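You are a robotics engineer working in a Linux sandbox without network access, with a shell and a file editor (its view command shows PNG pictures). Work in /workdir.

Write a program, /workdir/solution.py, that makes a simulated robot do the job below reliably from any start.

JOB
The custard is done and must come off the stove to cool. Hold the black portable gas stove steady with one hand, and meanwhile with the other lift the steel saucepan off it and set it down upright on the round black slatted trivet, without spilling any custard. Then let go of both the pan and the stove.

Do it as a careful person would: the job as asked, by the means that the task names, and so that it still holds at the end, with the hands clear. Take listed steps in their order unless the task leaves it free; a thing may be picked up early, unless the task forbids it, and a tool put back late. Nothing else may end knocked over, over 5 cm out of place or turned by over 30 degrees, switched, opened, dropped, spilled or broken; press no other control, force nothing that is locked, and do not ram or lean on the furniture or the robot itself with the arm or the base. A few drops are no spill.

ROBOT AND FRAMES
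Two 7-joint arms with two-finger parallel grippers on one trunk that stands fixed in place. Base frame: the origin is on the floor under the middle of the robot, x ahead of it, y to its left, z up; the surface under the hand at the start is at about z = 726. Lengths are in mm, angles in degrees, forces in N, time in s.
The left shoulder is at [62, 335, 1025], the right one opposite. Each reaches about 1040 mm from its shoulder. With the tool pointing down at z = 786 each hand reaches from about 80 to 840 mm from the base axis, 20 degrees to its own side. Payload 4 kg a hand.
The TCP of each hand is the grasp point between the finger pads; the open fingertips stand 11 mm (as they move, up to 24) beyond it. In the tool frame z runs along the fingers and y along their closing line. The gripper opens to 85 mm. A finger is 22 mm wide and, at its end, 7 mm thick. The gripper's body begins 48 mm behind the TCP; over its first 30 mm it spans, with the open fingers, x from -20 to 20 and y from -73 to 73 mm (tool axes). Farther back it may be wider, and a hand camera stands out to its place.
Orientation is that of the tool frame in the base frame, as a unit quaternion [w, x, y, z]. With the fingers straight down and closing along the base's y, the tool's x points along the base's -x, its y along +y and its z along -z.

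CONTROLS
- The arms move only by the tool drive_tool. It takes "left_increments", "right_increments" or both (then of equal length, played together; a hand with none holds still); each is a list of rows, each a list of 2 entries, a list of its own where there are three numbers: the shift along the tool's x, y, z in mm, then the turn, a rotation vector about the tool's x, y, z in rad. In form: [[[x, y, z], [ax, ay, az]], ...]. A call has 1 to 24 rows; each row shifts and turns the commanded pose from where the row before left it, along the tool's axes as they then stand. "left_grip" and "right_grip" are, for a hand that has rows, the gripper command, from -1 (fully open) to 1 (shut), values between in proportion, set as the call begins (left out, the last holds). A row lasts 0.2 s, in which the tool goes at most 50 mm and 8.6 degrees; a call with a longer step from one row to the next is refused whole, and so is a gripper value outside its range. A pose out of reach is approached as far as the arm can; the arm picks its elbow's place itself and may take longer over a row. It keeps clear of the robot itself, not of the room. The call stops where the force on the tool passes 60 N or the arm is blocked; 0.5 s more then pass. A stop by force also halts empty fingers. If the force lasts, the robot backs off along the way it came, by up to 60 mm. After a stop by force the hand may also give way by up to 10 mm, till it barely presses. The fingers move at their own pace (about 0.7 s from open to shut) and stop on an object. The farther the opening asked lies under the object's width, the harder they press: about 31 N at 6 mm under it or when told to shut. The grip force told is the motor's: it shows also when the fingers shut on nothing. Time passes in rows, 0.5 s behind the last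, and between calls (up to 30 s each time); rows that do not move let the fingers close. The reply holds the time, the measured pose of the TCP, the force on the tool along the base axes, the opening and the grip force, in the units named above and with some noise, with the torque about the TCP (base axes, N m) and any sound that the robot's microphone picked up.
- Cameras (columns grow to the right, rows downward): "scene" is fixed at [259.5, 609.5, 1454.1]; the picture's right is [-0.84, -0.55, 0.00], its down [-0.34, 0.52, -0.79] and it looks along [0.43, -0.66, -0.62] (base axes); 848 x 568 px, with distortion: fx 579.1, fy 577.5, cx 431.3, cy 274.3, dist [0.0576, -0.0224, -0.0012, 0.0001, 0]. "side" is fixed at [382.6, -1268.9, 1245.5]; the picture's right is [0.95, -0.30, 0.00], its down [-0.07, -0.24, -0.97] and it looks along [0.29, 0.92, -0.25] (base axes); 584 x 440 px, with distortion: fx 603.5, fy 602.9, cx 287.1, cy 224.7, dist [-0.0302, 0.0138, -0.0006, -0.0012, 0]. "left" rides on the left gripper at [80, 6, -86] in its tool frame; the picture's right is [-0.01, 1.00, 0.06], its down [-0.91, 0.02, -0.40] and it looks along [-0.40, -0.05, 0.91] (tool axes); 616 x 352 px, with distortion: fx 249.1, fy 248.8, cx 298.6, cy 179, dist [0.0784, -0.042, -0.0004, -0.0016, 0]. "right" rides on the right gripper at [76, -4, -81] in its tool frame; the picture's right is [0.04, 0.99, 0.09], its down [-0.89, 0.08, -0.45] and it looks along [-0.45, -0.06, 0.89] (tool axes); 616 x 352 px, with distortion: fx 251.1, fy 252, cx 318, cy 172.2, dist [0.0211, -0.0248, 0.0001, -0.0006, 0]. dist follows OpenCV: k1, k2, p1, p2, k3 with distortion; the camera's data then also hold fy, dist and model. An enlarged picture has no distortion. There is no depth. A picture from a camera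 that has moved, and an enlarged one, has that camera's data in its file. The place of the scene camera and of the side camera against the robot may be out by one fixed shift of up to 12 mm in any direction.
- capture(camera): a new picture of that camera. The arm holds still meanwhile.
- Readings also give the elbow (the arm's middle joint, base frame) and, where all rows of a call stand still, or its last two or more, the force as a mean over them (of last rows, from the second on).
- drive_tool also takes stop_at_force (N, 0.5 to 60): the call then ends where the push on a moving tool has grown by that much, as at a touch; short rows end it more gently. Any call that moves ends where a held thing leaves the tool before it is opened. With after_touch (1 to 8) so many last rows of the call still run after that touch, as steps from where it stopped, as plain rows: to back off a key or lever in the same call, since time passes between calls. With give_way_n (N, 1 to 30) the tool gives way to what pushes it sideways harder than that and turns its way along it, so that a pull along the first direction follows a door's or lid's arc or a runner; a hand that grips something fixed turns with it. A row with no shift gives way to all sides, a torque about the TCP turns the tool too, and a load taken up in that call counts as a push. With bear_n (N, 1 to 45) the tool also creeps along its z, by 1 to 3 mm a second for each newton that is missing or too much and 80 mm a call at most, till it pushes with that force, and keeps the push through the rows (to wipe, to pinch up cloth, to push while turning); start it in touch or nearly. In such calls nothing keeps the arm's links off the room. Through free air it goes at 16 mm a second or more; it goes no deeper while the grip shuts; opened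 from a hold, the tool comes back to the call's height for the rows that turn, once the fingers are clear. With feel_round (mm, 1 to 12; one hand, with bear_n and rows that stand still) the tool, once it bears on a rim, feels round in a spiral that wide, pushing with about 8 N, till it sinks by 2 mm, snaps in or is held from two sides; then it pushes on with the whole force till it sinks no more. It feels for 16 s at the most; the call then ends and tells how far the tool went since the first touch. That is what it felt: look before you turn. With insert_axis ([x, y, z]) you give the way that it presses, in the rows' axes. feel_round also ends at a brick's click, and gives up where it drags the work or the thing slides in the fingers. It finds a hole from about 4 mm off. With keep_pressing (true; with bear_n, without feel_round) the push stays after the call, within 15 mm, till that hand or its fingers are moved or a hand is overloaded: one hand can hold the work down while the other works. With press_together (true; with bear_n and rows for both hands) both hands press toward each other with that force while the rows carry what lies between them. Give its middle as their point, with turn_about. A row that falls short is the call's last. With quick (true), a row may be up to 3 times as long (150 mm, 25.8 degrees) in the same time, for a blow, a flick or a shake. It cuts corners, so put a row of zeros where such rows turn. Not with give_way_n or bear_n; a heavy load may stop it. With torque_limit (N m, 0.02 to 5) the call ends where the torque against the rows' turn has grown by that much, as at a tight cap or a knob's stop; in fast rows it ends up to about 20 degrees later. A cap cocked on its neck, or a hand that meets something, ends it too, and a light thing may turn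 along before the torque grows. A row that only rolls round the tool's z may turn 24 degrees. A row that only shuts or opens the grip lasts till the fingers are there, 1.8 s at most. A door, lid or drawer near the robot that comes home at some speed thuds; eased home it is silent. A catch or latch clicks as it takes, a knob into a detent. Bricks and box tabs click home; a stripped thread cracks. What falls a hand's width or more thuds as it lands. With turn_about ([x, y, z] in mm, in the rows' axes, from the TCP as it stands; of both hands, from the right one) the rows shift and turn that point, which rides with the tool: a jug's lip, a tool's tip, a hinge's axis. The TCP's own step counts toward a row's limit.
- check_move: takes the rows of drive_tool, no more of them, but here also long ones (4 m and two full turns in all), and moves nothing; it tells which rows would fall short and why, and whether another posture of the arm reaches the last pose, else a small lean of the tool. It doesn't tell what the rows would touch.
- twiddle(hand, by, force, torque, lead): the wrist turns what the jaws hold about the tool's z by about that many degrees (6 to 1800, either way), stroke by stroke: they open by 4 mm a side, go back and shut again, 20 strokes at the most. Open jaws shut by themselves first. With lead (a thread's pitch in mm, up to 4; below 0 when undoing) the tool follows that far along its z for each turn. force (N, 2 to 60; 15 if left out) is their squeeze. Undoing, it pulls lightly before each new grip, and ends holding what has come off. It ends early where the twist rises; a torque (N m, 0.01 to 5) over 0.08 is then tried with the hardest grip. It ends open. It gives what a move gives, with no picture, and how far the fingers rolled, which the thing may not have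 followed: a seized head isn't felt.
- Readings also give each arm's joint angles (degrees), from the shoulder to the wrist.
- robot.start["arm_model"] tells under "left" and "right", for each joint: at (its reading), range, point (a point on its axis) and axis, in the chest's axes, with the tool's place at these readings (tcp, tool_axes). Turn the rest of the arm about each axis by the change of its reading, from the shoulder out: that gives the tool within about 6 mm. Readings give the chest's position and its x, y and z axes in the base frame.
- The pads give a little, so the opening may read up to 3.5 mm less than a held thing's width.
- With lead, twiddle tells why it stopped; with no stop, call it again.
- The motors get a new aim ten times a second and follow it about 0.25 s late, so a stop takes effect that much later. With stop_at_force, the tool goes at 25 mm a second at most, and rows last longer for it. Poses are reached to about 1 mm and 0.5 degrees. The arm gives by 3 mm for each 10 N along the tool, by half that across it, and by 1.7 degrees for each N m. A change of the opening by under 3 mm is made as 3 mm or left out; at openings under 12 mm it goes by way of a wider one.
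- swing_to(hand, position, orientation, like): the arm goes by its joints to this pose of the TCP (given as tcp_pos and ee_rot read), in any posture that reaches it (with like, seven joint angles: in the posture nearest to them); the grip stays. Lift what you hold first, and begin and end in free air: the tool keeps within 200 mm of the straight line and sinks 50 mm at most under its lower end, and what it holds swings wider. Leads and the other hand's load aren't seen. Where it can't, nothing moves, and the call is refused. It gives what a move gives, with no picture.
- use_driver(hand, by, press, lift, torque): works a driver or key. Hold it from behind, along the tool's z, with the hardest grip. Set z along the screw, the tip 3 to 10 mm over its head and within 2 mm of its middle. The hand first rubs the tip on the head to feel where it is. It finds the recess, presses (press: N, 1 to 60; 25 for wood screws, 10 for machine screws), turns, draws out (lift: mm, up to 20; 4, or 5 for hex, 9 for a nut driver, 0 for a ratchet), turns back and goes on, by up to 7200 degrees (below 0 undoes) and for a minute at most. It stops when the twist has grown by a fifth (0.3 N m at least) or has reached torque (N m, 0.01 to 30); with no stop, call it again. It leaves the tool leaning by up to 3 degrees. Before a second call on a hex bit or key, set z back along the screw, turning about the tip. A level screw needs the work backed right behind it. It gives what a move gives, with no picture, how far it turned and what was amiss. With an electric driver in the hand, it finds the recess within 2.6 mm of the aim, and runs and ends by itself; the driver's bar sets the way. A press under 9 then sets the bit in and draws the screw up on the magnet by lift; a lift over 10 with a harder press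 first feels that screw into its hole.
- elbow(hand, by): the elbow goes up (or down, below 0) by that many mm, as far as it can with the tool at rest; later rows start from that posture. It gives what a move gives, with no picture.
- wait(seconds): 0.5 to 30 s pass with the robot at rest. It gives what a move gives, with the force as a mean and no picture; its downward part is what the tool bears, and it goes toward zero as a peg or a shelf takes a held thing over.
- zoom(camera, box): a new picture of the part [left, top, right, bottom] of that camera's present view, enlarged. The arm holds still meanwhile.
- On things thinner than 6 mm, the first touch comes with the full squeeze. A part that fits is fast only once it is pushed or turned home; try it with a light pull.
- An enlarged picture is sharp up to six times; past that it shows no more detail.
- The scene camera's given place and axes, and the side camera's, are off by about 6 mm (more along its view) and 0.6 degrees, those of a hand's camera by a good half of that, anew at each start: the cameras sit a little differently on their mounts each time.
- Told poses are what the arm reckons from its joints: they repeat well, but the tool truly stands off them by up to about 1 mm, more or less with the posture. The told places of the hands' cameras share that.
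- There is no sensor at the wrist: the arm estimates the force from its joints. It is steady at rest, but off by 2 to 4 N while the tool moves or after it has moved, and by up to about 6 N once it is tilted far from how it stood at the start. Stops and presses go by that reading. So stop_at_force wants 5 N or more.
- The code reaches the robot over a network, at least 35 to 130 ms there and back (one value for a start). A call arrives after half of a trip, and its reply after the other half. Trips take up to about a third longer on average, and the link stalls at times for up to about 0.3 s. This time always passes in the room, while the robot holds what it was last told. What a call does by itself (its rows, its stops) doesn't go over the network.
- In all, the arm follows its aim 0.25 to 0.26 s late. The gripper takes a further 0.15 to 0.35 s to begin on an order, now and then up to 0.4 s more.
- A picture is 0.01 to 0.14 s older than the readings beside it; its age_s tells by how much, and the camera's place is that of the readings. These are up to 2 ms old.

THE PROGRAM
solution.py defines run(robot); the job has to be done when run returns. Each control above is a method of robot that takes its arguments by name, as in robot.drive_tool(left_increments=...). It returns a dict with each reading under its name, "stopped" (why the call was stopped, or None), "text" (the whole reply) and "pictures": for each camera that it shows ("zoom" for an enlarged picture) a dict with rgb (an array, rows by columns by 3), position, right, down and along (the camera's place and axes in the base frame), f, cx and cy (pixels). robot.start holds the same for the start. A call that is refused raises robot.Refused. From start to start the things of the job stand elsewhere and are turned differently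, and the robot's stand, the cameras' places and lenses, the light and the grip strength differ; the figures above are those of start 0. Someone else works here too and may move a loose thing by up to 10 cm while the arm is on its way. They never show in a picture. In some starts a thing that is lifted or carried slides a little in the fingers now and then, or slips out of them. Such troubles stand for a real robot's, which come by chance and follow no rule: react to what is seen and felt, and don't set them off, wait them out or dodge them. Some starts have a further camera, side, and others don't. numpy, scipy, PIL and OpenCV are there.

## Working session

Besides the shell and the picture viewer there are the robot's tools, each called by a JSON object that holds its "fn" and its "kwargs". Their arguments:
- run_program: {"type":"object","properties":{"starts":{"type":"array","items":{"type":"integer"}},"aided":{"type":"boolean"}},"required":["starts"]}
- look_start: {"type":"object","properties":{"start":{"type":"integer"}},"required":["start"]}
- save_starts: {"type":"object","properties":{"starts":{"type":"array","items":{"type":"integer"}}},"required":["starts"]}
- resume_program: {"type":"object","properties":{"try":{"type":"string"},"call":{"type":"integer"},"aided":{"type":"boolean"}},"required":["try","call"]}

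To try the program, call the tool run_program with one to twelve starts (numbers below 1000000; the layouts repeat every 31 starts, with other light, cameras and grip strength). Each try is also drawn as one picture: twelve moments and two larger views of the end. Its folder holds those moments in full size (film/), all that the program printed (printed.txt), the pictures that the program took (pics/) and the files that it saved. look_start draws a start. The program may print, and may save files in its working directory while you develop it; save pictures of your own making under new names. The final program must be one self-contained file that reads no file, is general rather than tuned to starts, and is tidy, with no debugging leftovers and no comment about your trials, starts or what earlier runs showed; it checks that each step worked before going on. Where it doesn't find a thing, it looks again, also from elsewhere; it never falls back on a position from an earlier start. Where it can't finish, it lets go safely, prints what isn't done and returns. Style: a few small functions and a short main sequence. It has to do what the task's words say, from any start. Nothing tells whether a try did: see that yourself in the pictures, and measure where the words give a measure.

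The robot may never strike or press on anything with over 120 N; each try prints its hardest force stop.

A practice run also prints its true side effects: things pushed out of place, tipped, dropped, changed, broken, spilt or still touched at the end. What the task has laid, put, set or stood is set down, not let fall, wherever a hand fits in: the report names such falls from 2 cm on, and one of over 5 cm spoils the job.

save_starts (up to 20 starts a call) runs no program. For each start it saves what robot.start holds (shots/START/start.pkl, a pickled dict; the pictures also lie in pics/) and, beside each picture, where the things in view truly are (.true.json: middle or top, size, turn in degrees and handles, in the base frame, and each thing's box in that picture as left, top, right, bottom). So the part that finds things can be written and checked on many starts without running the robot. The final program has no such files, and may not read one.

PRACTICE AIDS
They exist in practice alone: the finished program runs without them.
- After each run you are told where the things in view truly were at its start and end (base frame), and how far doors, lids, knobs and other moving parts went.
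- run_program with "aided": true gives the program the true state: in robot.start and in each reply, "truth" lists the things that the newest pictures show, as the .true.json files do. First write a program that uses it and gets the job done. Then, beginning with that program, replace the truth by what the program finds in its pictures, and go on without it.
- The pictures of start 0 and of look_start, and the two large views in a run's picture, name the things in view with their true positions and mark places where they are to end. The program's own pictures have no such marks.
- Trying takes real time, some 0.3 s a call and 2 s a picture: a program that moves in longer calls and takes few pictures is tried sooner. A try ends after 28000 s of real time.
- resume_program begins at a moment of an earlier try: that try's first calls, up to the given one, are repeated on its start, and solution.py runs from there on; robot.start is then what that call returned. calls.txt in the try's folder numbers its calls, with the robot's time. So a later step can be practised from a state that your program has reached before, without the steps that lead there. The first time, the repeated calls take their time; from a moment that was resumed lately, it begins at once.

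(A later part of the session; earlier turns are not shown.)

View /workdir/runs/026_start26/film.png

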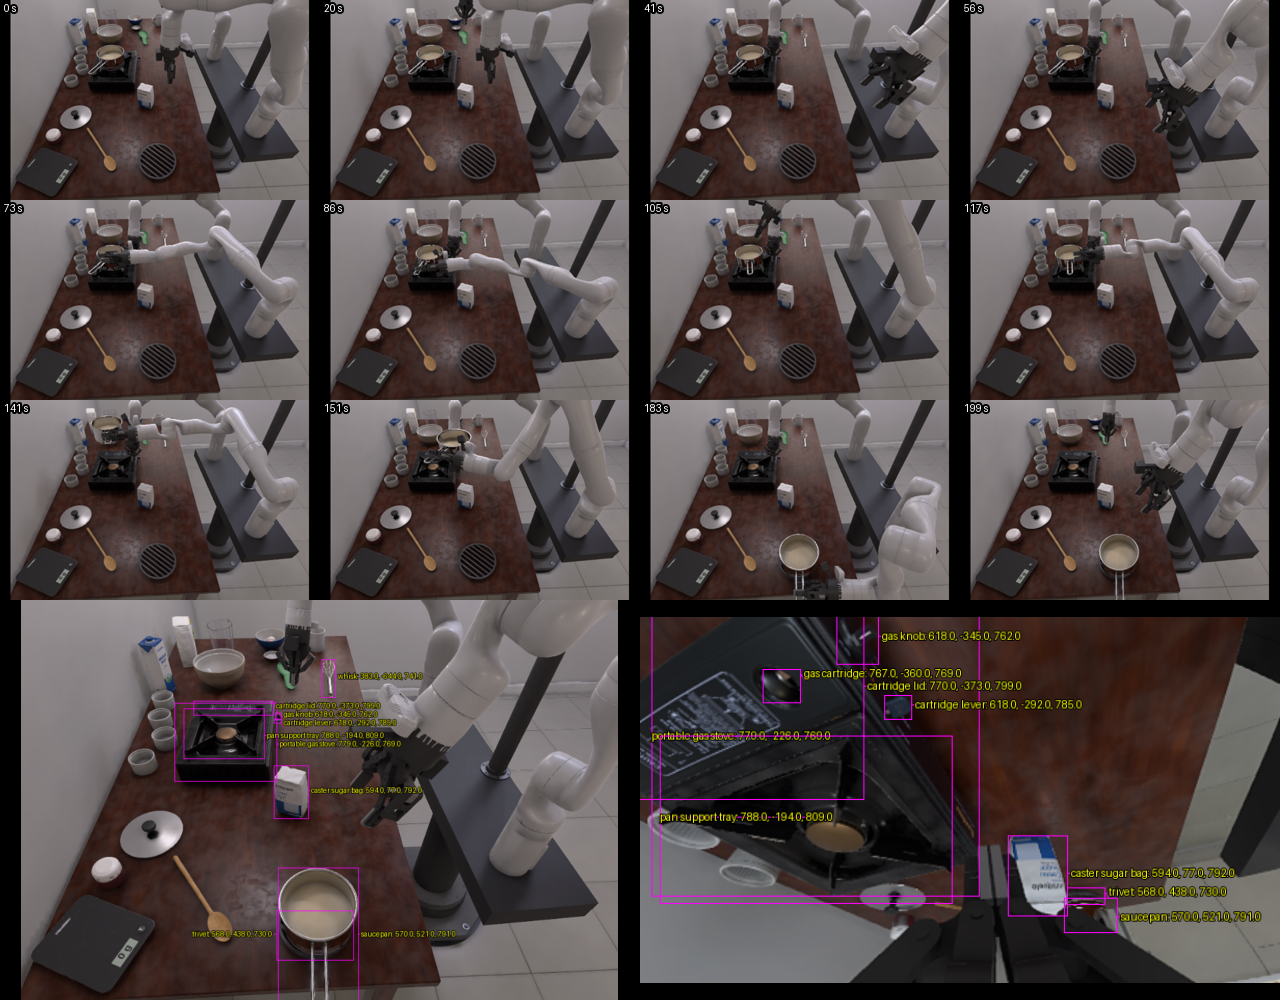

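{"fn": "run_program", "kwargs": {"starts": [310,311,312,313,314,315,316,317,318,319]}}

```text
start 310: the program ran to its end; ended at 149 s after 70 calls; force stops 0; side effects: none; picture: runs/027_start310/film.png
truly, at the start (base frame, mm): portable gas stove middle [770.0, -266.0, 773.0], turned -84.0 degrees; saucepan middle [792.0, -147.0, 885.0], turned 76.0 degrees; trivet top [690.0, 260.0, 743.0], turned -141.0 degrees; whisk middle [439.0, -578.0, 745.0], turned -95.0 degrees
truly, at the end (base frame, mm): portable gas stove middle [770.0, -266.0, 773.0], turned -84.0 degrees; saucepan middle [717.0, 333.0, 796.0], turned 71.0 degrees; trivet top [690.0, 260.0, 743.0], turned -141.0 degrees; cartridge lever middle [628.0, -362.0, 789.0], slid to 0.1 (shut 0.0, open 23.0); gas knob middle [639.0, -414.0, 767.0], turned to 0.0 degrees (shut 0.0, open 160.0); pan support tray middle [773.0, -233.0, 814.0], turned -84.0 degrees; cartridge lid middle [792.0, -410.0, 803.0], turned to -0.0 degrees (shut 0.0, open 100.0); gas cartridge middle [785.0, -398.0, 773.0], turned 96.0 degrees; whisk middle [439.0, -578.0, 745.0], turned -95.0 degrees; spoon rest middle [635.0, -581.0, 740.0], turned -105.0 degrees; trivet middle [690.0, 260.0, 735.0], turned -141.0 degrees
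truly, parts that move: cartridge lever slides from 0 (shut) to 23 (open) mm: 0 at the start, 0 to 0.1 on the way, 0.1 at the end; cartridge lid turns from 0 (shut) to 100 (open) degrees: -0 at the start, -0 to -0 on the way, -0 at the end; gas knob turns from 0 (shut) to 160 (open) degrees: 0 at the start, 0 to 0 on the way, 0 at the end; dial turns from 0 (shut) to 355 (open) degrees: 0 at the start, 0 to 0 on the way, 0 at the end; kitchen scale tare button slides from 0 (shut) to 2 (open) mm: -0 at the start, -0 to -0 on the way, -0 at the end
The pan stands on the trivet.

start 311: the program ran to its end; ended at 162 s after 68 calls; force stops 0; side effects: none; picture: runs/027_start311/film.png
truly, at the start (base frame, mm): portable gas stove middle [825.0, -137.0, 765.0], turned -83.0 degrees; saucepan middle [841.0, -33.0, 877.0], turned 80.0 degrees; trivet top [480.0, 514.0, 735.0], turned 112.0 degrees; whisk middle [473.0, -520.0, 737.0], turned -90.0 degrees; spoon rest middle [613.0, -566.0, 732.0], turned -121.0 degrees; bag of plain flour middle [658.0, 251.0, 812.0], turned -117.0 degrees; lid middle [717.0, 443.0, 938.0], turned -47.0 degrees
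truly, at the end (base frame, mm): portable gas stove middle [825.0, -137.0, 765.0], turned -83.0 degrees; saucepan middle [477.0, 591.0, 788.0], turned 97.0 degrees; trivet top [480.0, 514.0, 735.0], turned 112.0 degrees; cartridge lever middle [684.0, -236.0, 781.0], slid to 0.1 (shut 0.0, open 23.0); gas knob middle [696.0, -288.0, 759.0], turned to 0.0 degrees (shut 0.0, open 160.0); pan support tray middle [827.0, -104.0, 806.0], turned -83.0 degrees; cartridge lid middle [850.0, -281.0, 795.0], turned to -0.0 degrees (shut 0.0, open 100.0); gas cartridge middle [843.0, -269.0, 765.0], turned 97.0 degrees; lid middle [717.0, 443.0, 938.0], turned -47.0 degrees; whisk middle [473.0, -520.0, 737.0], turned -90.0 degrees; trivet middle [480.0, 514.0, 727.0], turned 112.0 degrees; milk carton middle [717.0, 443.0, 829.0], turned -47.0 degrees
truly, parts that move: cartridge lever slides from 0 (shut) to 23 (open) mm: 0 at the start, 0 to 0.1 on the way, 0.1 at the end; gas knob turns from 0 (shut) to 160 (open) degrees: 0 at the start, 0 to 0 on the way, 0 at the end; cartridge lid turns from 0 (shut) to 100 (open) degrees: -0 at the start, -0 to -0 on the way, -0 at the end
The pan stands on the trivet.

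start 312: the program ran to its end; ended at 210 s after 89 calls; force stops 0; side effects: none; picture: runs/027_start312/film.png
truly, at the start (base frame, mm): portable gas stove middle [821.0, -140.0, 742.0], turned -98.0 degrees; saucepan middle [847.0, -54.0, 851.0], turned 27.0 degrees; trivet top [506.0, 309.0, 712.0], turned -26.0 degrees; trivet middle [506.0, 309.0, 704.0], turned -26.0 degrees; cartridge lever middle [663.0, -198.0, 757.0], slid to 0.0 (shut 0.0, open 22.0)
truly, at the end (base frame, mm): portable gas stove middle [821.0, -140.0, 742.0], turned -98.0 degrees; saucepan middle [537.0, 367.0, 764.0], turned 57.0 degrees; trivet top [506.0, 309.0, 712.0], turned -26.0 degrees; cartridge lever middle [663.0, -198.0, 757.0], slid to 0.1 (shut 0.0, open 22.0); gas knob middle [662.0, -249.0, 735.0], turned to 0.0 degrees (shut 0.0, open 160.0); cartridge lid middle [808.0, -282.0, 771.0], turned to -0.0 degrees (shut 0.0, open 100.0); pan support tray middle [831.0, -109.0, 781.0], turned -98.0 degrees; gas cartridge middle [804.0, -269.0, 742.0], turned 82.0 degrees; trivet middle [506.0, 309.0, 704.0], turned -26.0 degrees; whisk middle [483.0, -572.0, 714.0], turned -89.0 degrees
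truly, parts that move: cartridge lever slides from 0 (shut) to 22 (open) mm: 0 at the start, 0 to 0.1 on the way, 0.1 at the end; cartridge lid turns from 0 (shut) to 100 (open) degrees: -0 at the start, -0 to -0 on the way, -0 at the end; gas knob turns from 0 (shut) to 160 (open) degrees: 0 at the start, 0 to 0 on the way, 0 at the end; dial turns from 0 (shut) to 355 (open) degrees: 0 at the start, 0 to 0 on the way, 0 at the end; kitchen scale tare button slides from 0 (shut) to 2 (open) mm: -0 at the start, -0 to -0 on the way, -0 at the end
The pan stands on the trivet.

start 313: the program ran to its end; ended at 159 s after 68 calls; force stops 0; side effects: none; picture: runs/027_start313/film.png
truly, at the start (base frame, mm): portable gas stove middle [796.0, -63.0, 769.0], turned -88.0 degrees; saucepan middle [821.0, 37.0, 880.0], turned 75.0 degrees; trivet top [453.0, 507.0, 740.0], turned 145.0 degrees; whisk middle [469.0, -551.0, 742.0], turned -87.0 degrees; spoon rest middle [636.0, -512.0, 737.0], turned -114.0 degrees; bag of plain flour middle [546.0, -847.0, 815.0], turned 137.0 degrees; lid middle [655.0, 452.0, 811.0], turned 52.0 degrees; trivet middle [453.0, 507.0, 731.0], turned 145.0 degrees
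truly, at the end (base frame, mm): portable gas stove middle [796.0, -63.0, 769.0], turned -88.0 degrees; saucepan middle [457.0, 588.0, 791.0], turned 90.0 degrees; trivet top [453.0, 507.0, 740.0], turned 145.0 degrees; cartridge lever middle [649.0, -147.0, 785.0], slid to 0.1 (shut 0.0, open 23.0); gas knob middle [656.0, -199.0, 763.0], turned to 0.0 degrees (shut 0.0, open 160.0); pan support tray middle [801.0, -31.0, 809.0], turned -88.0 degrees; cartridge lid middle [807.0, -207.0, 798.0], turned to -0.0 degrees (shut 0.0, open 100.0); gas cartridge middle [801.0, -194.0, 769.0], turned 92.0 degrees; trivet middle [453.0, 507.0, 731.0], turned 145.0 degrees; lid middle [655.0, 452.0, 811.0], turned 52.0 degrees
truly, parts that move: cartridge lever slides from 0 (shut) to 23 (open) mm: 0 at the start, 0 to 0.1 on the way, 0.1 at the end; gas knob turns from 0 (shut) to 160 (open) degrees: 0 at the start, 0 to 0 on the way, 0 at the end; cartridge lid turns from 0 (shut) to 100 (open) degrees: -0 at the start, -0 to -0 on the way, -0 at the end; dial turns from 0 (shut) to 355 (open) degrees: 0 at the start, 0 to 0 on the way, 0 at the end
The pan stands on the trivet.

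start 314: the program ran to its end; ended at 152 s after 68 calls; force stops 0; side effects: none; picture: runs/027_start314/film.png
truly, at the start (base frame, mm): portable gas stove middle [738.0, -197.0, 755.0], turned -82.0 degrees; saucepan middle [752.0, -95.0, 864.0], turned 81.0 degrees; trivet top [419.0, 401.0, 726.0], turned 96.0 degrees; lid middle [597.0, 179.0, 801.0], turned -149.0 degrees; apricot jam jar middle [597.0, 179.0, 757.0], turned -149.0 degrees; trivet middle [419.0, 401.0, 717.0], turned 96.0 degrees; cartridge lever middle [602.0, -296.0, 771.0], slid to 0.0 (shut 0.0, open 22.0); gas knob middle [614.0, -346.0, 748.0], turned to 0.0 degrees (shut 0.0, open 160.0); pan support tray middle [740.0, -165.0, 794.0], turned -82.0 degrees
truly, at the end (base frame, mm): portable gas stove middle [738.0, -197.0, 755.0], turned -82.0 degrees; saucepan middle [444.0, 470.0, 777.0], turned 73.0 degrees; trivet top [419.0, 401.0, 726.0], turned 96.0 degrees; cartridge lever middle [602.0, -296.0, 771.0], slid to 0.1 (shut 0.0, open 22.0); gas knob middle [615.0, -346.0, 748.0], turned to 0.0 degrees (shut 0.0, open 160.0); pan support tray middle [740.0, -165.0, 794.0], turned -82.0 degrees; cartridge lid middle [764.0, -338.0, 784.0], turned to -0.0 degrees (shut 0.0, open 100.0); gas cartridge middle [758.0, -326.0, 755.0], turned 98.0 degrees; trivet middle [419.0, 401.0, 717.0], turned 96.0 degrees; whisk middle [348.0, -572.0, 728.0], turned -96.0 degrees; lid middle [597.0, 179.0, 801.0], turned -149.0 degrees
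truly, parts that move: cartridge lever slides from 0 (shut) to 22 (open) mm: 0 at the start, 0 to 0.1 on the way, 0.1 at the end; gas knob turns from 0 (shut) to 160 (open) degrees: 0 at the start, 0 to 0 on the way, 0 at the end; cartridge lid turns from 0 (shut) to 100 (open) degrees: -0 at the start, -0 to -0 on the way, -0 at the end
The pan stands on the trivet.

start 315: the program ran to its end; ended at 151 s after 67 calls; force stops 0; side effects: none; picture: runs/027_start315/film.png
truly, at the start (base frame, mm): portable gas stove middle [747.0, -151.0, 754.0], turned -108.0 degrees; saucepan middle [804.0, -66.0, 863.0], turned 55.0 degrees; trivet top [571.0, 110.0, 725.0], turned 62.0 degrees; cartridge lever middle [583.0, -182.0, 770.0], slid to 0.0 (shut 0.0, open 22.0); gas knob middle [573.0, -232.0, 748.0], turned to 0.0 degrees (shut 0.0, open 160.0); trivet middle [571.0, 110.0, 717.0], turned 62.0 degrees; cartridge lid middle [710.0, -288.0, 783.0], turned to -0.0 degrees (shut 0.0, open 100.0)
truly, at the end (base frame, mm): portable gas stove middle [748.0, -151.0, 754.0], turned -108.0 degrees; saucepan middle [619.0, 167.0, 776.0], turned 48.0 degrees; trivet top [571.0, 110.0, 725.0], turned 62.0 degrees; cartridge lever middle [583.0, -181.0, 770.0], slid to 0.1 (shut 0.0, open 22.0); gas knob middle [573.0, -231.0, 748.0], turned to 0.0 degrees (shut 0.0, open 160.0); cartridge lid middle [710.0, -288.0, 783.0], turned to -0.0 degrees (shut 0.0, open 100.0); pan support tray middle [758.0, -123.0, 794.0], turned -106.0 degrees; gas cartridge middle [710.0, -275.0, 754.0], turned 72.0 degrees; trivet middle [571.0, 110.0, 717.0], turned 62.0 degrees
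truly, parts that move: cartridge lever slides from 0 (shut) to 22 (open) mm: 0 at the start, 0 to 0.1 on the way, 0.1 at the end; gas knob turns from 0 (shut) to 160 (open) degrees: 0 at the start, 0 to 0 on the way, 0 at the end; cartridge lid turns from 0 (shut) to 100 (open) degrees: -0 at the start, -0 to -0 on the way, -0 at the end; dial turns from 0 (shut) to 355 (open) degrees: 0 at the start, 0 to 0 on the way, 0 at the end; kitchen scale tare button slides from 0 (shut) to 2 (open) mm: -0 at the start, -0 to -0 on the way, -0 at the end
The pan stands on the trivet.

start 316: the program ran to its end; ended at 225 s after 98 calls; force stops 0; side effects: none; picture: runs/027_start316/film.png
truly, at the start (base frame, mm): portable gas stove middle [767.0, -267.0, 783.0], turned -106.0 degrees; saucepan middle [824.0, -176.0, 897.0], turned 57.0 degrees; trivet top [487.0, 80.0, 752.0], turned -157.0 degrees; cartridge lever middle [594.0, -303.0, 799.0], slid to 0.0 (shut 0.0, open 23.0); gas knob middle [585.0, -356.0, 776.0], turned to 0.0 degrees (shut 0.0, open 160.0); trivet middle [487.0, 80.0, 743.0], turned -157.0 degrees; lid middle [703.0, 78.0, 827.0], turned 25.0 degrees; cartridge lid middle [731.0, -412.0, 813.0], turned to -0.0 degrees (shut 0.0, open 100.0); pan support tray middle [782.0, -237.0, 824.0], turned -106.0 degrees; vanilla jar middle [703.0, 78.0, 783.0], turned 25.0 degrees; gas cartridge middle [730.0, -398.0, 783.0], turned 74.0 degrees
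truly, at the end (base frame, mm): portable gas stove middle [767.0, -267.0, 783.0], turned -106.0 degrees; saucepan middle [550.0, 128.0, 806.0], turned 42.0 degrees; trivet top [487.0, 80.0, 752.0], turned -157.0 degrees; cartridge lever middle [595.0, -303.0, 799.0], slid to 0.1 (shut 0.0, open 23.0); gas knob middle [585.0, -356.0, 776.0], turned to 0.0 degrees (shut 0.0, open 160.0); cartridge lid middle [731.0, -412.0, 813.0], turned to -0.0 degrees (shut 0.0, open 100.0); pan support tray middle [777.0, -235.0, 824.0], turned -106.0 degrees; gas cartridge middle [730.0, -398.0, 783.0], turned 74.0 degrees; trivet middle [487.0, 80.0, 743.0], turned -157.0 degrees; lid middle [703.0, 78.0, 827.0], turned 25.0 degrees; whisk middle [404.0, -652.0, 754.0], turned -96.0 degrees; vanilla jar middle [703.0, 78.0, 783.0], turned 25.0 degrees
truly, parts that move: cartridge lever slides from 0 (shut) to 23 (open) mm: 0 at the start, 0 to 0.1 on the way, 0.1 at the end; gas knob turns from 0 (shut) to 160 (open) degrees: 0 at the start, 0 to 0 on the way, 0 at the end; cartridge lid turns from 0 (shut) to 100 (open) degrees: -0 at the start, -0 to -0 on the way, -0 at the end
The pan stands on the trivet.

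start 317: the program ran to its end; ended at 167 s after 70 calls; force stops 0; side effects: none; picture: runs/027_start317/film.png
truly, at the start (base frame, mm): portable gas stove middle [774.0, -142.0, 738.0], turned -101.0 degrees; saucepan middle [820.0, -50.0, 847.0], turned 62.0 degrees; trivet top [398.0, 380.0, 709.0], turned -159.0 degrees; cartridge lever middle [614.0, -192.0, 754.0], slid to 0.0 (shut 0.0, open 22.0); gas knob middle [610.0, -243.0, 732.0], turned to 0.0 degrees (shut 0.0, open 160.0); pan support tray middle [786.0, -112.0, 778.0], turned -101.0 degrees; cartridge lid middle [754.0, -283.0, 767.0], turned to -0.0 degrees (shut 0.0, open 100.0); lid middle [687.0, 150.0, 780.0], turned 99.0 degrees; gas cartridge middle [752.0, -269.0, 738.0], turned 79.0 degrees; nutmeg jar middle [687.0, 150.0, 739.0], turned 99.0 degrees; trivet middle [398.0, 380.0, 701.0], turned -159.0 degrees
truly, at the end (base frame, mm): portable gas stove middle [775.0, -142.0, 738.0], turned -101.0 degrees; saucepan middle [331.0, 397.0, 760.0], turned 168.0 degrees; trivet top [398.0, 380.0, 709.0], turned -159.0 degrees; cartridge lever middle [615.0, -191.0, 754.0], slid to 0.1 (shut 0.0, open 22.0); gas knob middle [611.0, -243.0, 732.0], turned to 0.0 degrees (shut 0.0, open 160.0); pan support tray middle [786.0, -112.0, 778.0], turned -101.0 degrees; cartridge lid middle [754.0, -282.0, 767.0], turned to -0.0 degrees (shut 0.0, open 100.0); gas cartridge middle [752.0, -269.0, 738.0], turned 79.0 degrees; lid middle [687.0, 150.0, 780.0], turned 99.0 degrees; lid middle [365.0, 618.0, 814.0], turned -63.0 degrees; whisk middle [455.0, -476.0, 711.0], turned -86.0 degrees; nutmeg jar middle [687.0, 150.0, 739.0], turned 99.0 degrees; trivet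 middle [398.0, 380.0, 701.0], turned -159.0 degrees; spoon rest middle [608.0, -472.0, 705.0], turned -101.0 degrees; single cream carton middle [365.0, 618.0, 754.0], turned -63.0 degrees
truly, parts that move: cartridge lever slides from 0 (shut) to 22 (open) mm: 0 at the start, 0 to 0.1 on the way, 0.1 at the end; gas knob turns from 0 (shut) to 160 (open) degrees: 0 at the start, 0 to 0 on the way, 0 at the end; cartridge lid turns from 0 (shut) to 100 (open) degrees: -0 at the start, -0 to -0 on the way, -0 at the end
The pan stands on the trivet.

start 318: the program ran to its end; ended at 162 s after 71 calls; force stops 0; side effects: none; picture: runs/027_start318/film.png
truly, at the start (base frame, mm): portable gas stove middle [705.0, -254.0, 768.0], turned -115.0 degrees; saucepan middle [774.0, -175.0, 878.0], turned 48.0 degrees; trivet top [635.0, 270.0, 738.0], turned -69.0 degrees; cartridge lever middle [535.0, -262.0, 784.0], slid to 0.0 (shut 0.0, open 23.0); gas knob middle [518.0, -311.0, 761.0], turned to 0.0 degrees (shut 0.0, open 160.0); cartridge lid middle [649.0, -387.0, 797.0], turned to -0.0 degrees (shut 0.0, open 100.0); pan support tray middle [724.0, -227.0, 807.0], turned -115.0 degrees; gas cartridge middle [650.0, -373.0, 768.0], turned 65.0 degrees; trivet middle [635.0, 270.0, 730.0], turned -69.0 degrees; whisk middle [367.0, -559.0, 740.0], turned -98.0 degrees
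truly, at the end (base frame, mm): portable gas stove middle [706.0, -253.0, 768.0], turned -115.0 degrees; saucepan middle [570.0, 315.0, 790.0], turned 137.0 degrees; trivet top [635.0, 270.0, 738.0], turned -69.0 degrees; cartridge lever middle [536.0, -262.0, 784.0], slid to 0.1 (shut 0.0, open 23.0); gas knob middle [518.0, -311.0, 761.0], turned to 0.0 degrees (shut 0.0, open 160.0); cartridge lid middle [650.0, -387.0, 797.0], turned to -0.0 degrees (shut 0.0, open 100.0); pan support tray middle [725.0, -227.0, 808.0], turned -115.0 degrees; gas cartridge middle [651.0, -373.0, 768.0], turned 65.0 degrees; whisk middle [367.0, -559.0, 740.0], turned -98.0 degrees; trivet middle [635.0, 270.0, 730.0], turned -69.0 degrees; caster sugar bag middle [617.0, 511.0, 790.0], turned -36.0 degrees; spoon rest middle [515.0, -590.0, 734.0], turned -144.0 degrees; lid middle [793.0, 77.0, 810.0], turned -77.0 degrees
truly, parts that move: cartridge lever slides from 0 (shut) to 23 (open) mm: 0 at the start, 0 to 0.1 on the way, 0.1 at the end; gas knob turns from 0 (shut) to 160 (open) degrees: 0 at the start, 0 to 0 on the way, 0 at the end; cartridge lid turns from 0 (shut) to 100 (open) degrees: -0 at the start, -0 to -0 on the way, -0 at the end
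The pan stands on the trivet.

start 319: the program ran to its end; ended at 182 s after 81 calls; force stops 0; side effects: none; picture: runs/027_start319/film.png
truly, at the start (base frame, mm): portable gas stove middle [787.0, -60.0, 751.0], turned -90.0 degrees; saucepan middle [801.0, 15.0, 860.0], turned 45.0 degrees; trivet top [422.0, 444.0, 721.0], turned 40.0 degrees; lid middle [638.0, 230.0, 920.0], turned 79.0 degrees; cartridge lever middle [639.0, -141.0, 767.0], slid to 0.0 (shut 0.0, open 22.0); milk carton middle [638.0, 230.0, 813.0], turned 79.0 degrees; gas knob middle [645.0, -192.0, 744.0], turned to 0.0 degrees (shut 0.0, open 160.0); trivet middle [422.0, 444.0, 713.0], turned 40.0 degrees
truly, at the end (base frame, mm): portable gas stove middle [788.0, -60.0, 751.0], turned -90.0 degrees; saucepan middle [431.0, 515.0, 773.0], turned 79.0 degrees; trivet top [422.0, 444.0, 721.0], turned 40.0 degrees; cartridge lever middle [639.0, -140.0, 766.0], slid to 0.1 (shut 0.0, open 22.0); gas knob middle [645.0, -192.0, 744.0], turned to 0.0 degrees (shut 0.0, open 160.0); cartridge lid middle [795.0, -203.0, 780.0], turned to -0.0 degrees (shut 0.0, open 100.0); pan support tray middle [793.0, -28.0, 790.0], turned -90.0 degrees; gas cartridge middle [790.0, -190.0, 751.0], turned 90.0 degrees; lid middle [638.0, 230.0, 920.0], turned 79.0 degrees; milk carton middle [638.0, 230.0, 813.0], turned 79.0 degrees; trivet middle [422.0, 444.0, 713.0], turned 40.0 degrees; whisk middle [438.0, -499.0, 723.0], turned -91.0 degrees; spoon rest middle [594.0, -506.0, 718.0], turned -110.0 degrees
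truly, parts that move: cartridge lever slides from 0 (shut) to 22 (open) mm: 0 at the start, 0 to 0.1 on the way, 0.1 at the end; gas knob turns from 0 (shut) to 160 (open) degrees: 0 at the start, 0 to 0 on the way, 0 at the end; cartridge lid turns from 0 (shut) to 100 (open) degrees: -0 at the start, -0 to -0 on the way, -0 at the end; dial turns from 0 (shut) to 355 (open) degrees: 0 at the start, 0 to 0 on the way, 0 at the end
The pan stands on the trivet.
```

```bash
cd /workdir && python3 -c "
import numpy as np
D={310:((717,333,796,71),(690,260,743)),311:((477,591,788,97),(480,514,735)),312:((537,367,764,57),(506,309,712)),313:((457,588,791,90),(453,507,740)),314:((444,470,777,73),(419,401,726)),315:((619,167,776,48),(571,110,725)),316:((550,128,806,42),(487,80,752)),317:((331,397,760,168),(398,380,709)),318:((570,315,790,137),(635,270,738)),319:((431,515,773,79),(422,444,721))}
for k,(p,t) in D.items():
    a=np.radians(p[3]); c=np.array(p[:2])-76*np.array([np.cos(a),np.sin(a)])
    print(k, np.round(c-np.array(t[:2]),1), round(float(np.linalg.norm(c-np.array(t[:2]))),1), 'height', p[2]-t[2])
"; for s in 312 316 319; do echo == $s; awk '{printf "%s:%s ", $2, $4}' runs/027_start$s/calls.txt; echo; done; for s in 20 21 22 23 24 25 26 27 28 29 30; do echo $s $(wc -l < runs/026_start$s/calls.txt) zooms $(grep -c zoom runs/026_start$s/calls.txt); done
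```

```text
310 [2.3 1.1] 2.5 height 53
311 [6.3 1.6] 6.5 height 53
312 [-10.4  -5.7] 11.9 height 52
313 [4. 5.] 6.4 height 51
314 [ 2.8 -3.7] 4.6 height 51
315 [-2.9  0.5] 2.9 height 51
316 [ 6.5 -2.9] 7.1 height 54
317 [7.3 1.2] 7.4 height 51
318 [-9.4 -6.8] 11.6 height 52
319 [-5.5 -3.6] 6.6 height 52
== 312
9.0:swing_to 9.1:capture 11.2:swing_to 11.3:capture 11.5:zoom 14.2:drive_tool 19.9:swing_to 21.3:drive_tool 21.4:capture 27.6:drive_tool 28.7:wait 32.2:drive_tool 34.0:drive_tool 35.1:wait 41.6:swing_to 41.7:capture 47.5:swing_to 47.6:capture 51.7:swing_to 51.8:capture 57.3:swing_to 57.5:capture 57.6:zoom 57.8:capture 58.0:capture 61.1:swing_to 61.2:capture 61.3:zoom 63.7:drive_tool 70.5:swing_to 76.7:drive_tool 76.9:capture 80.0:drive_tool 81.1:wait 83.9:drive_tool 86.1:drive_tool 88.5:drive_tool 91.8:drive_tool 93.8:drive_tool 96.8:drive_tool 98.2:drive_tool 100.2:drive_tool 102.8:drive_tool 108.6:swing_to 108.7:capture 108.9:zoom 110.8:drive_tool 118.3:swing_to 124.7:drive_tool 124.8:capture 128.1:drive_tool 129.2:wait 132.2:drive_tool 133.6:drive_tool 136.2:drive_tool 137.3:wait 142.2:drive_tool 143.8:drive_tool 147.5:drive_tool 148.6:wait 148.8:capture 154.1:drive_tool 155.2:wait 159.9:drive_tool 162.5:elbow 162.6:capture 162.8:capture 163.1:check_move 168.0:drive_tool 172.5:drive_tool 175.9:drive_tool 177.0:wait 177.2:capture 177.3:capture 177.5:capture 177.7:capture 179.8:wait 182.9:drive_tool 185.9:drive_tool 189.9:drive_tool 191.8:drive_tool 193.2:drive_tool 195.2:drive_tool 198.4:drive_tool 206.4:swing_to 206.6:capture 206.7:zoom 208.2:drive_tool 209.8:drive_tool 
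== 316
9.2:swing_to 9.3:capture 11.2:swing_to 11.4:capture 11.5:zoom 14.1:drive_tool 20.9:swing_to 22.4:drive_tool 22.5:capture 28.8:drive_tool 30.0:wait 34.5:drive_tool 36.4:drive_tool 37.5:wait 43.2:swing_to 43.4:capture 49.1:swing_to 49.3:capture 53.4:swing_to 53.5:capture 59.0:swing_to 59.2:capture 59.3:zoom 59.5:capture 59.7:capture 63.5:swing_to 63.7:capture 63.9:zoom 66.2:drive_tool 73.3:swing_to 79.5:drive_tool 79.7:capture 82.8:drive_tool 84.0:wait 86.8:drive_tool 89.0:drive_tool 91.7:drive_tool 92.8:wait 94.4:drive_tool 98.2:drive_tool 101.2:drive_tool 102.4:wait 102.5:capture 104.3:wait 105.5:drive_tool 106.8:drive_tool 112.3:drive_tool 114.4:drive_tool 115.8:drive_tool 117.9:drive_tool 120.3:drive_tool 126.6:swing_to 126.7:capture 126.9:zoom 128.8:drive_tool 133.5:swing_to 139.8:drive_tool 139.9:capture 143.8:drive_tool 144.9:wait 147.8:drive_tool 149.2:drive_tool 151.2:drive_tool 152.4:wait 154.3:drive_tool 157.2:drive_tool 158.5:drive_tool 162.3:drive_tool 163.5:wait 163.6:capture 168.2:drive_tool 169.3:wait 174.3:drive_tool 178.4:elbow 178.6:capture 178.8:capture 179.1:check_move 183.1:drive_tool 186.9:drive_tool 190.4:drive_tool 191.5:wait 191.6:capture 191.8:capture 192.1:capture 192.3:capture 194.1:wait 197.3:drive_tool 200.3:drive_tool 204.7:drive_tool 206.5:drive_tool 208.7:drive_tool 210.8:drive_tool 213.3:drive_tool 221.7:swing_to 221.9:capture 222.0:zoom 223.6:drive_tool 225.3:drive_tool 
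== 319
8.8:swing_to 8.9:capture 10.7:swing_to 10.8:capture 10.9:zoom 13.2:drive_tool 18.6:swing_to 20.0:drive_tool 20.1:capture 26.1:drive_tool 27.2:wait 30.4:drive_tool 32.2:drive_tool 33.2:wait 41.2:swing_to 41.2:capture 46.9:swing_to 47.0:capture 51.2:swing_to 51.2:capture 56.4:swing_to 56.4:capture 56.5:zoom 56.6:capture 56.7:capture 60.7:swing_to 60.7:capture 60.8:zoom 64.0:drive_tool 66.0:swing_to 67.7:drive_tool 67.7:capture 70.8:drive_tool 77.2:drive_tool 79.0:drive_tool 79.8:drive_tool 81.5:drive_tool 83.2:drive_tool 85.1:swing_to 85.1:capture 85.2:zoom 88.0:drive_tool 93.7:swing_to 99.8:drive_tool 99.9:capture 103.7:drive_tool 104.7:wait 107.6:drive_tool 108.9:drive_tool 111.2:drive_tool 112.3:wait 114.0:drive_tool 117.9:drive_tool 118.9:wait 119.0:capture 124.2:drive_tool 125.2:wait 130.3:drive_tool 133.0:elbow 133.1:capture 133.2:capture 133.4:check_move 139.4:drive_tool 144.7:drive_tool 148.1:drive_tool 149.1:wait 149.2:capture 149.3:capture 151.0:wait 153.9:drive_tool 156.9:drive_tool 161.2:drive_tool 163.7:drive_tool 165.0:drive_tool 167.0:drive_tool 169.5:drive_tool 179.3:swing_to 179.4:capture 179.5:zoom 180.9:drive_tool 182.4:drive_tool 
20 71 zooms 4
21 68 zooms 4
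22 68 zooms 4
23 68 zooms 4
24 73 zooms 4
25 70 zooms 4
26 87 zooms 5
27 70 zooms 4
28 74 zooms 4
29 71 zooms 4
30 70 zooms 4
```

View /workdir/runs/027_start316/film.png

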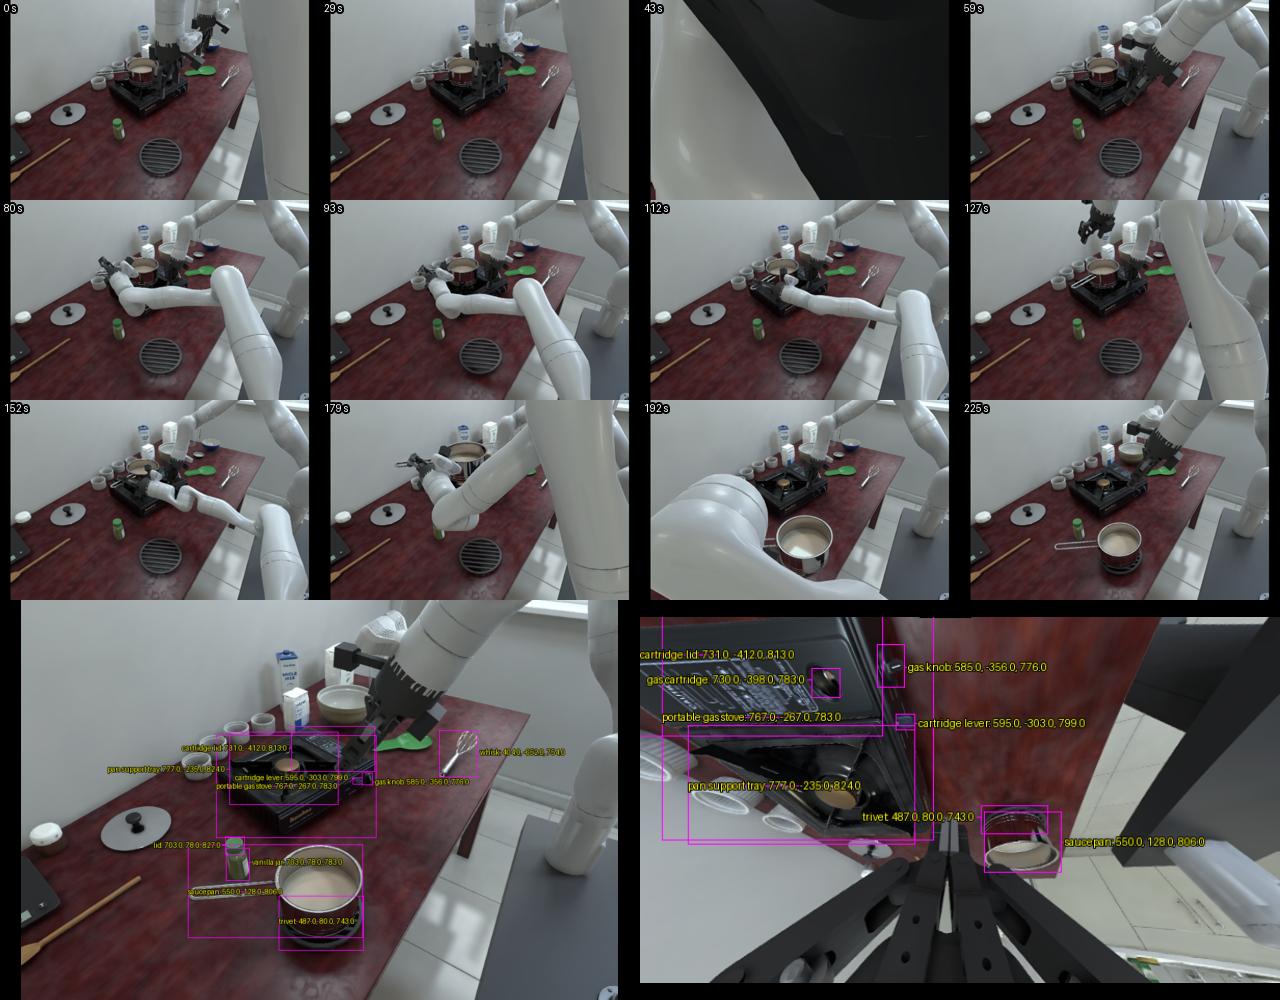

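View /workdir/runs/027_start319/film.png

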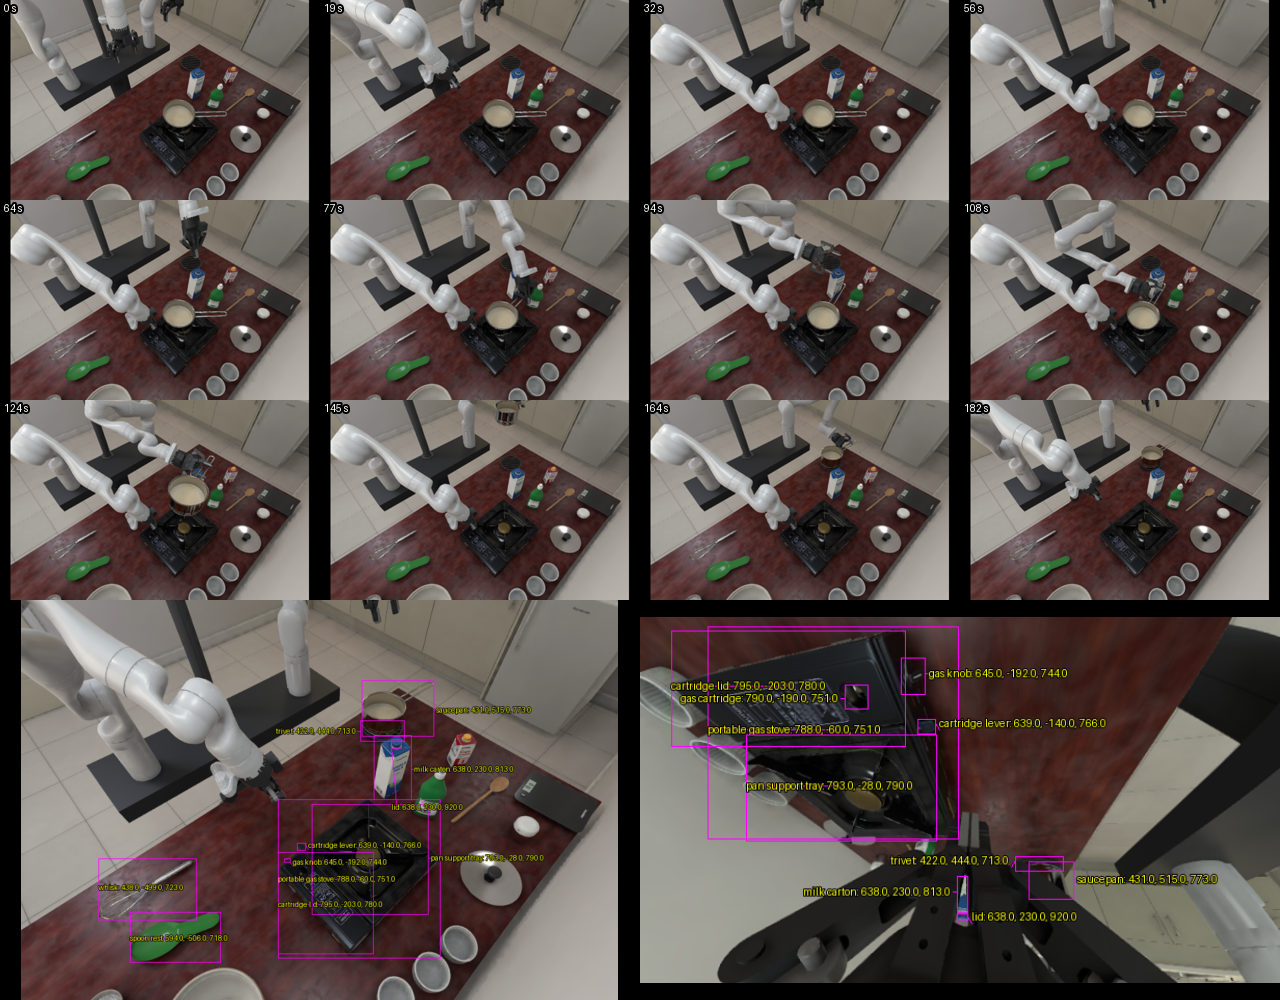

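View /workdir/runs/027_start312/film.png

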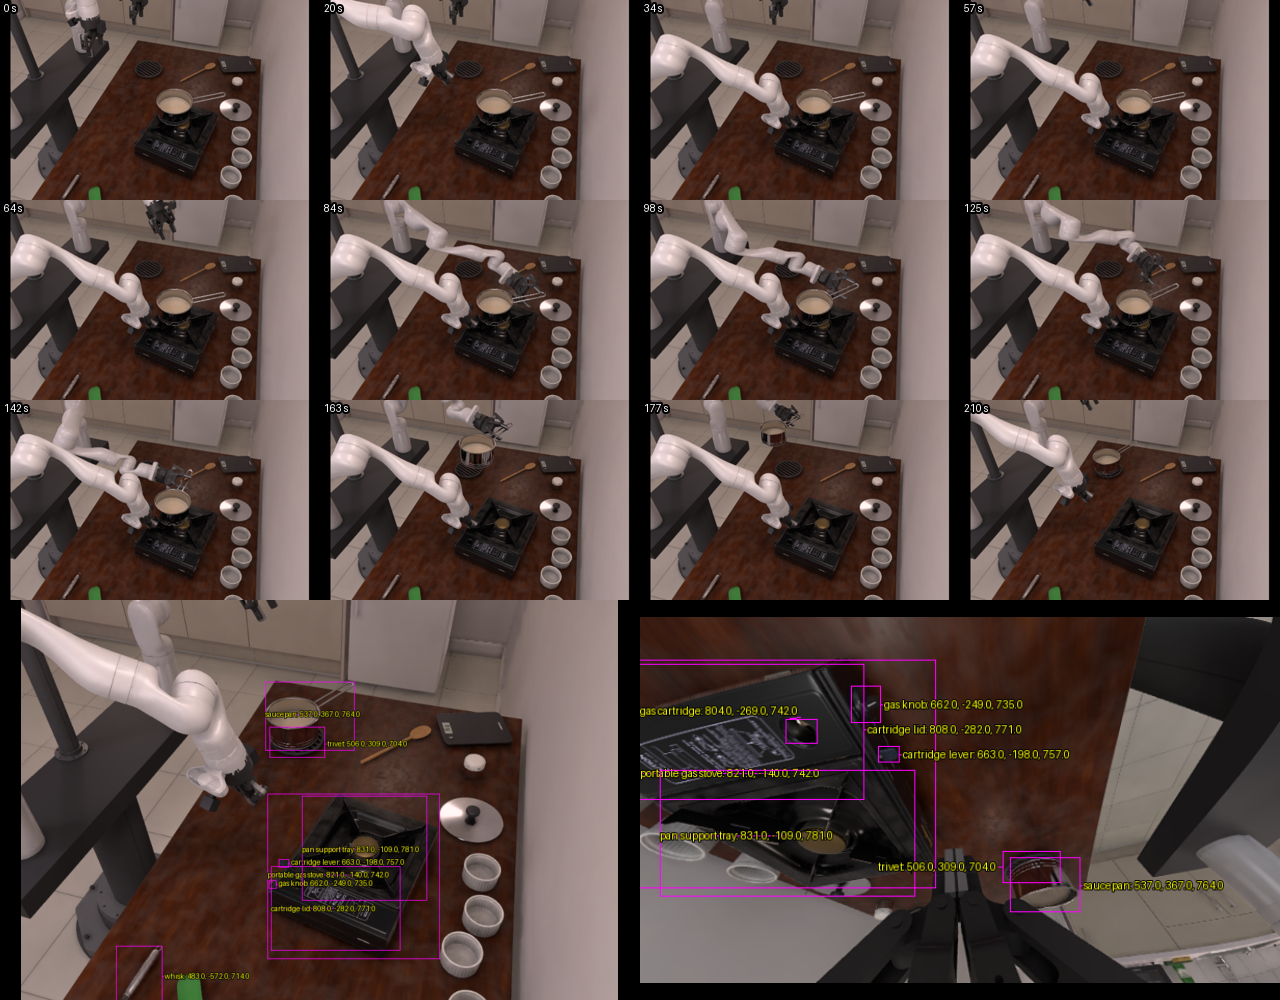

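```bash
cd /workdir && ls runs/027_start316/pics | grep png; grep -n capture runs/027_start316/calls.txt
```

```text
000_left.png
000_right.png
000_scene.png
000_side.png
003_right.png
005_right.png
006_zoom.png
011_right.png
021_left.png
024_left.png
026_left.png
029_left.png
030_zoom.png
031_scene.png
032_side.png
034_left.png
035_zoom.png
042_left.png
056_left.png
069_left.png
071_zoom.png
076_left.png
091_left.png
097_scene.png
098_side.png
105_left.png
106_scene.png
107_side.png
108_left.png
120_left.png
121_zoom.png
2:2 9.3 s capture
4:4 11.4 s capture
9:9 22.5 s capture
16:16 43.4 s capture
18:18 49.3 s capture
20:20 53.5 s capture
22:22 59.2 s capture
24:24 59.5 s capture
25:25 59.7 s capture
27:27 63.7 s capture
32:32 79.7 s capture
43:43 102.5 s capture
53:53 126.7 s capture
58:58 139.9 s capture
70:70 163.6 s capture
75:75 178.6 s capture
76:76 178.8 s capture
82:82 191.6 s capture
83:83 191.8 s capture
84:84 192.1 s capture
85:85 192.3 s capture
95:95 221.9 s capture
```

```bash
cd /workdir && python3 -c "
from PIL import Image
a=[Image.open(f'runs/027_start316/pics/{n}_left.png') for n in ('056','091')]
im=Image.new('RGB',(a[0].width*2,a[0].height))
for i,x in enumerate(a): im.paste(x,(i*x.width,0))
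im.save('/tmp/trial_lifts_316.png')
"
```

```text
(no output)
```

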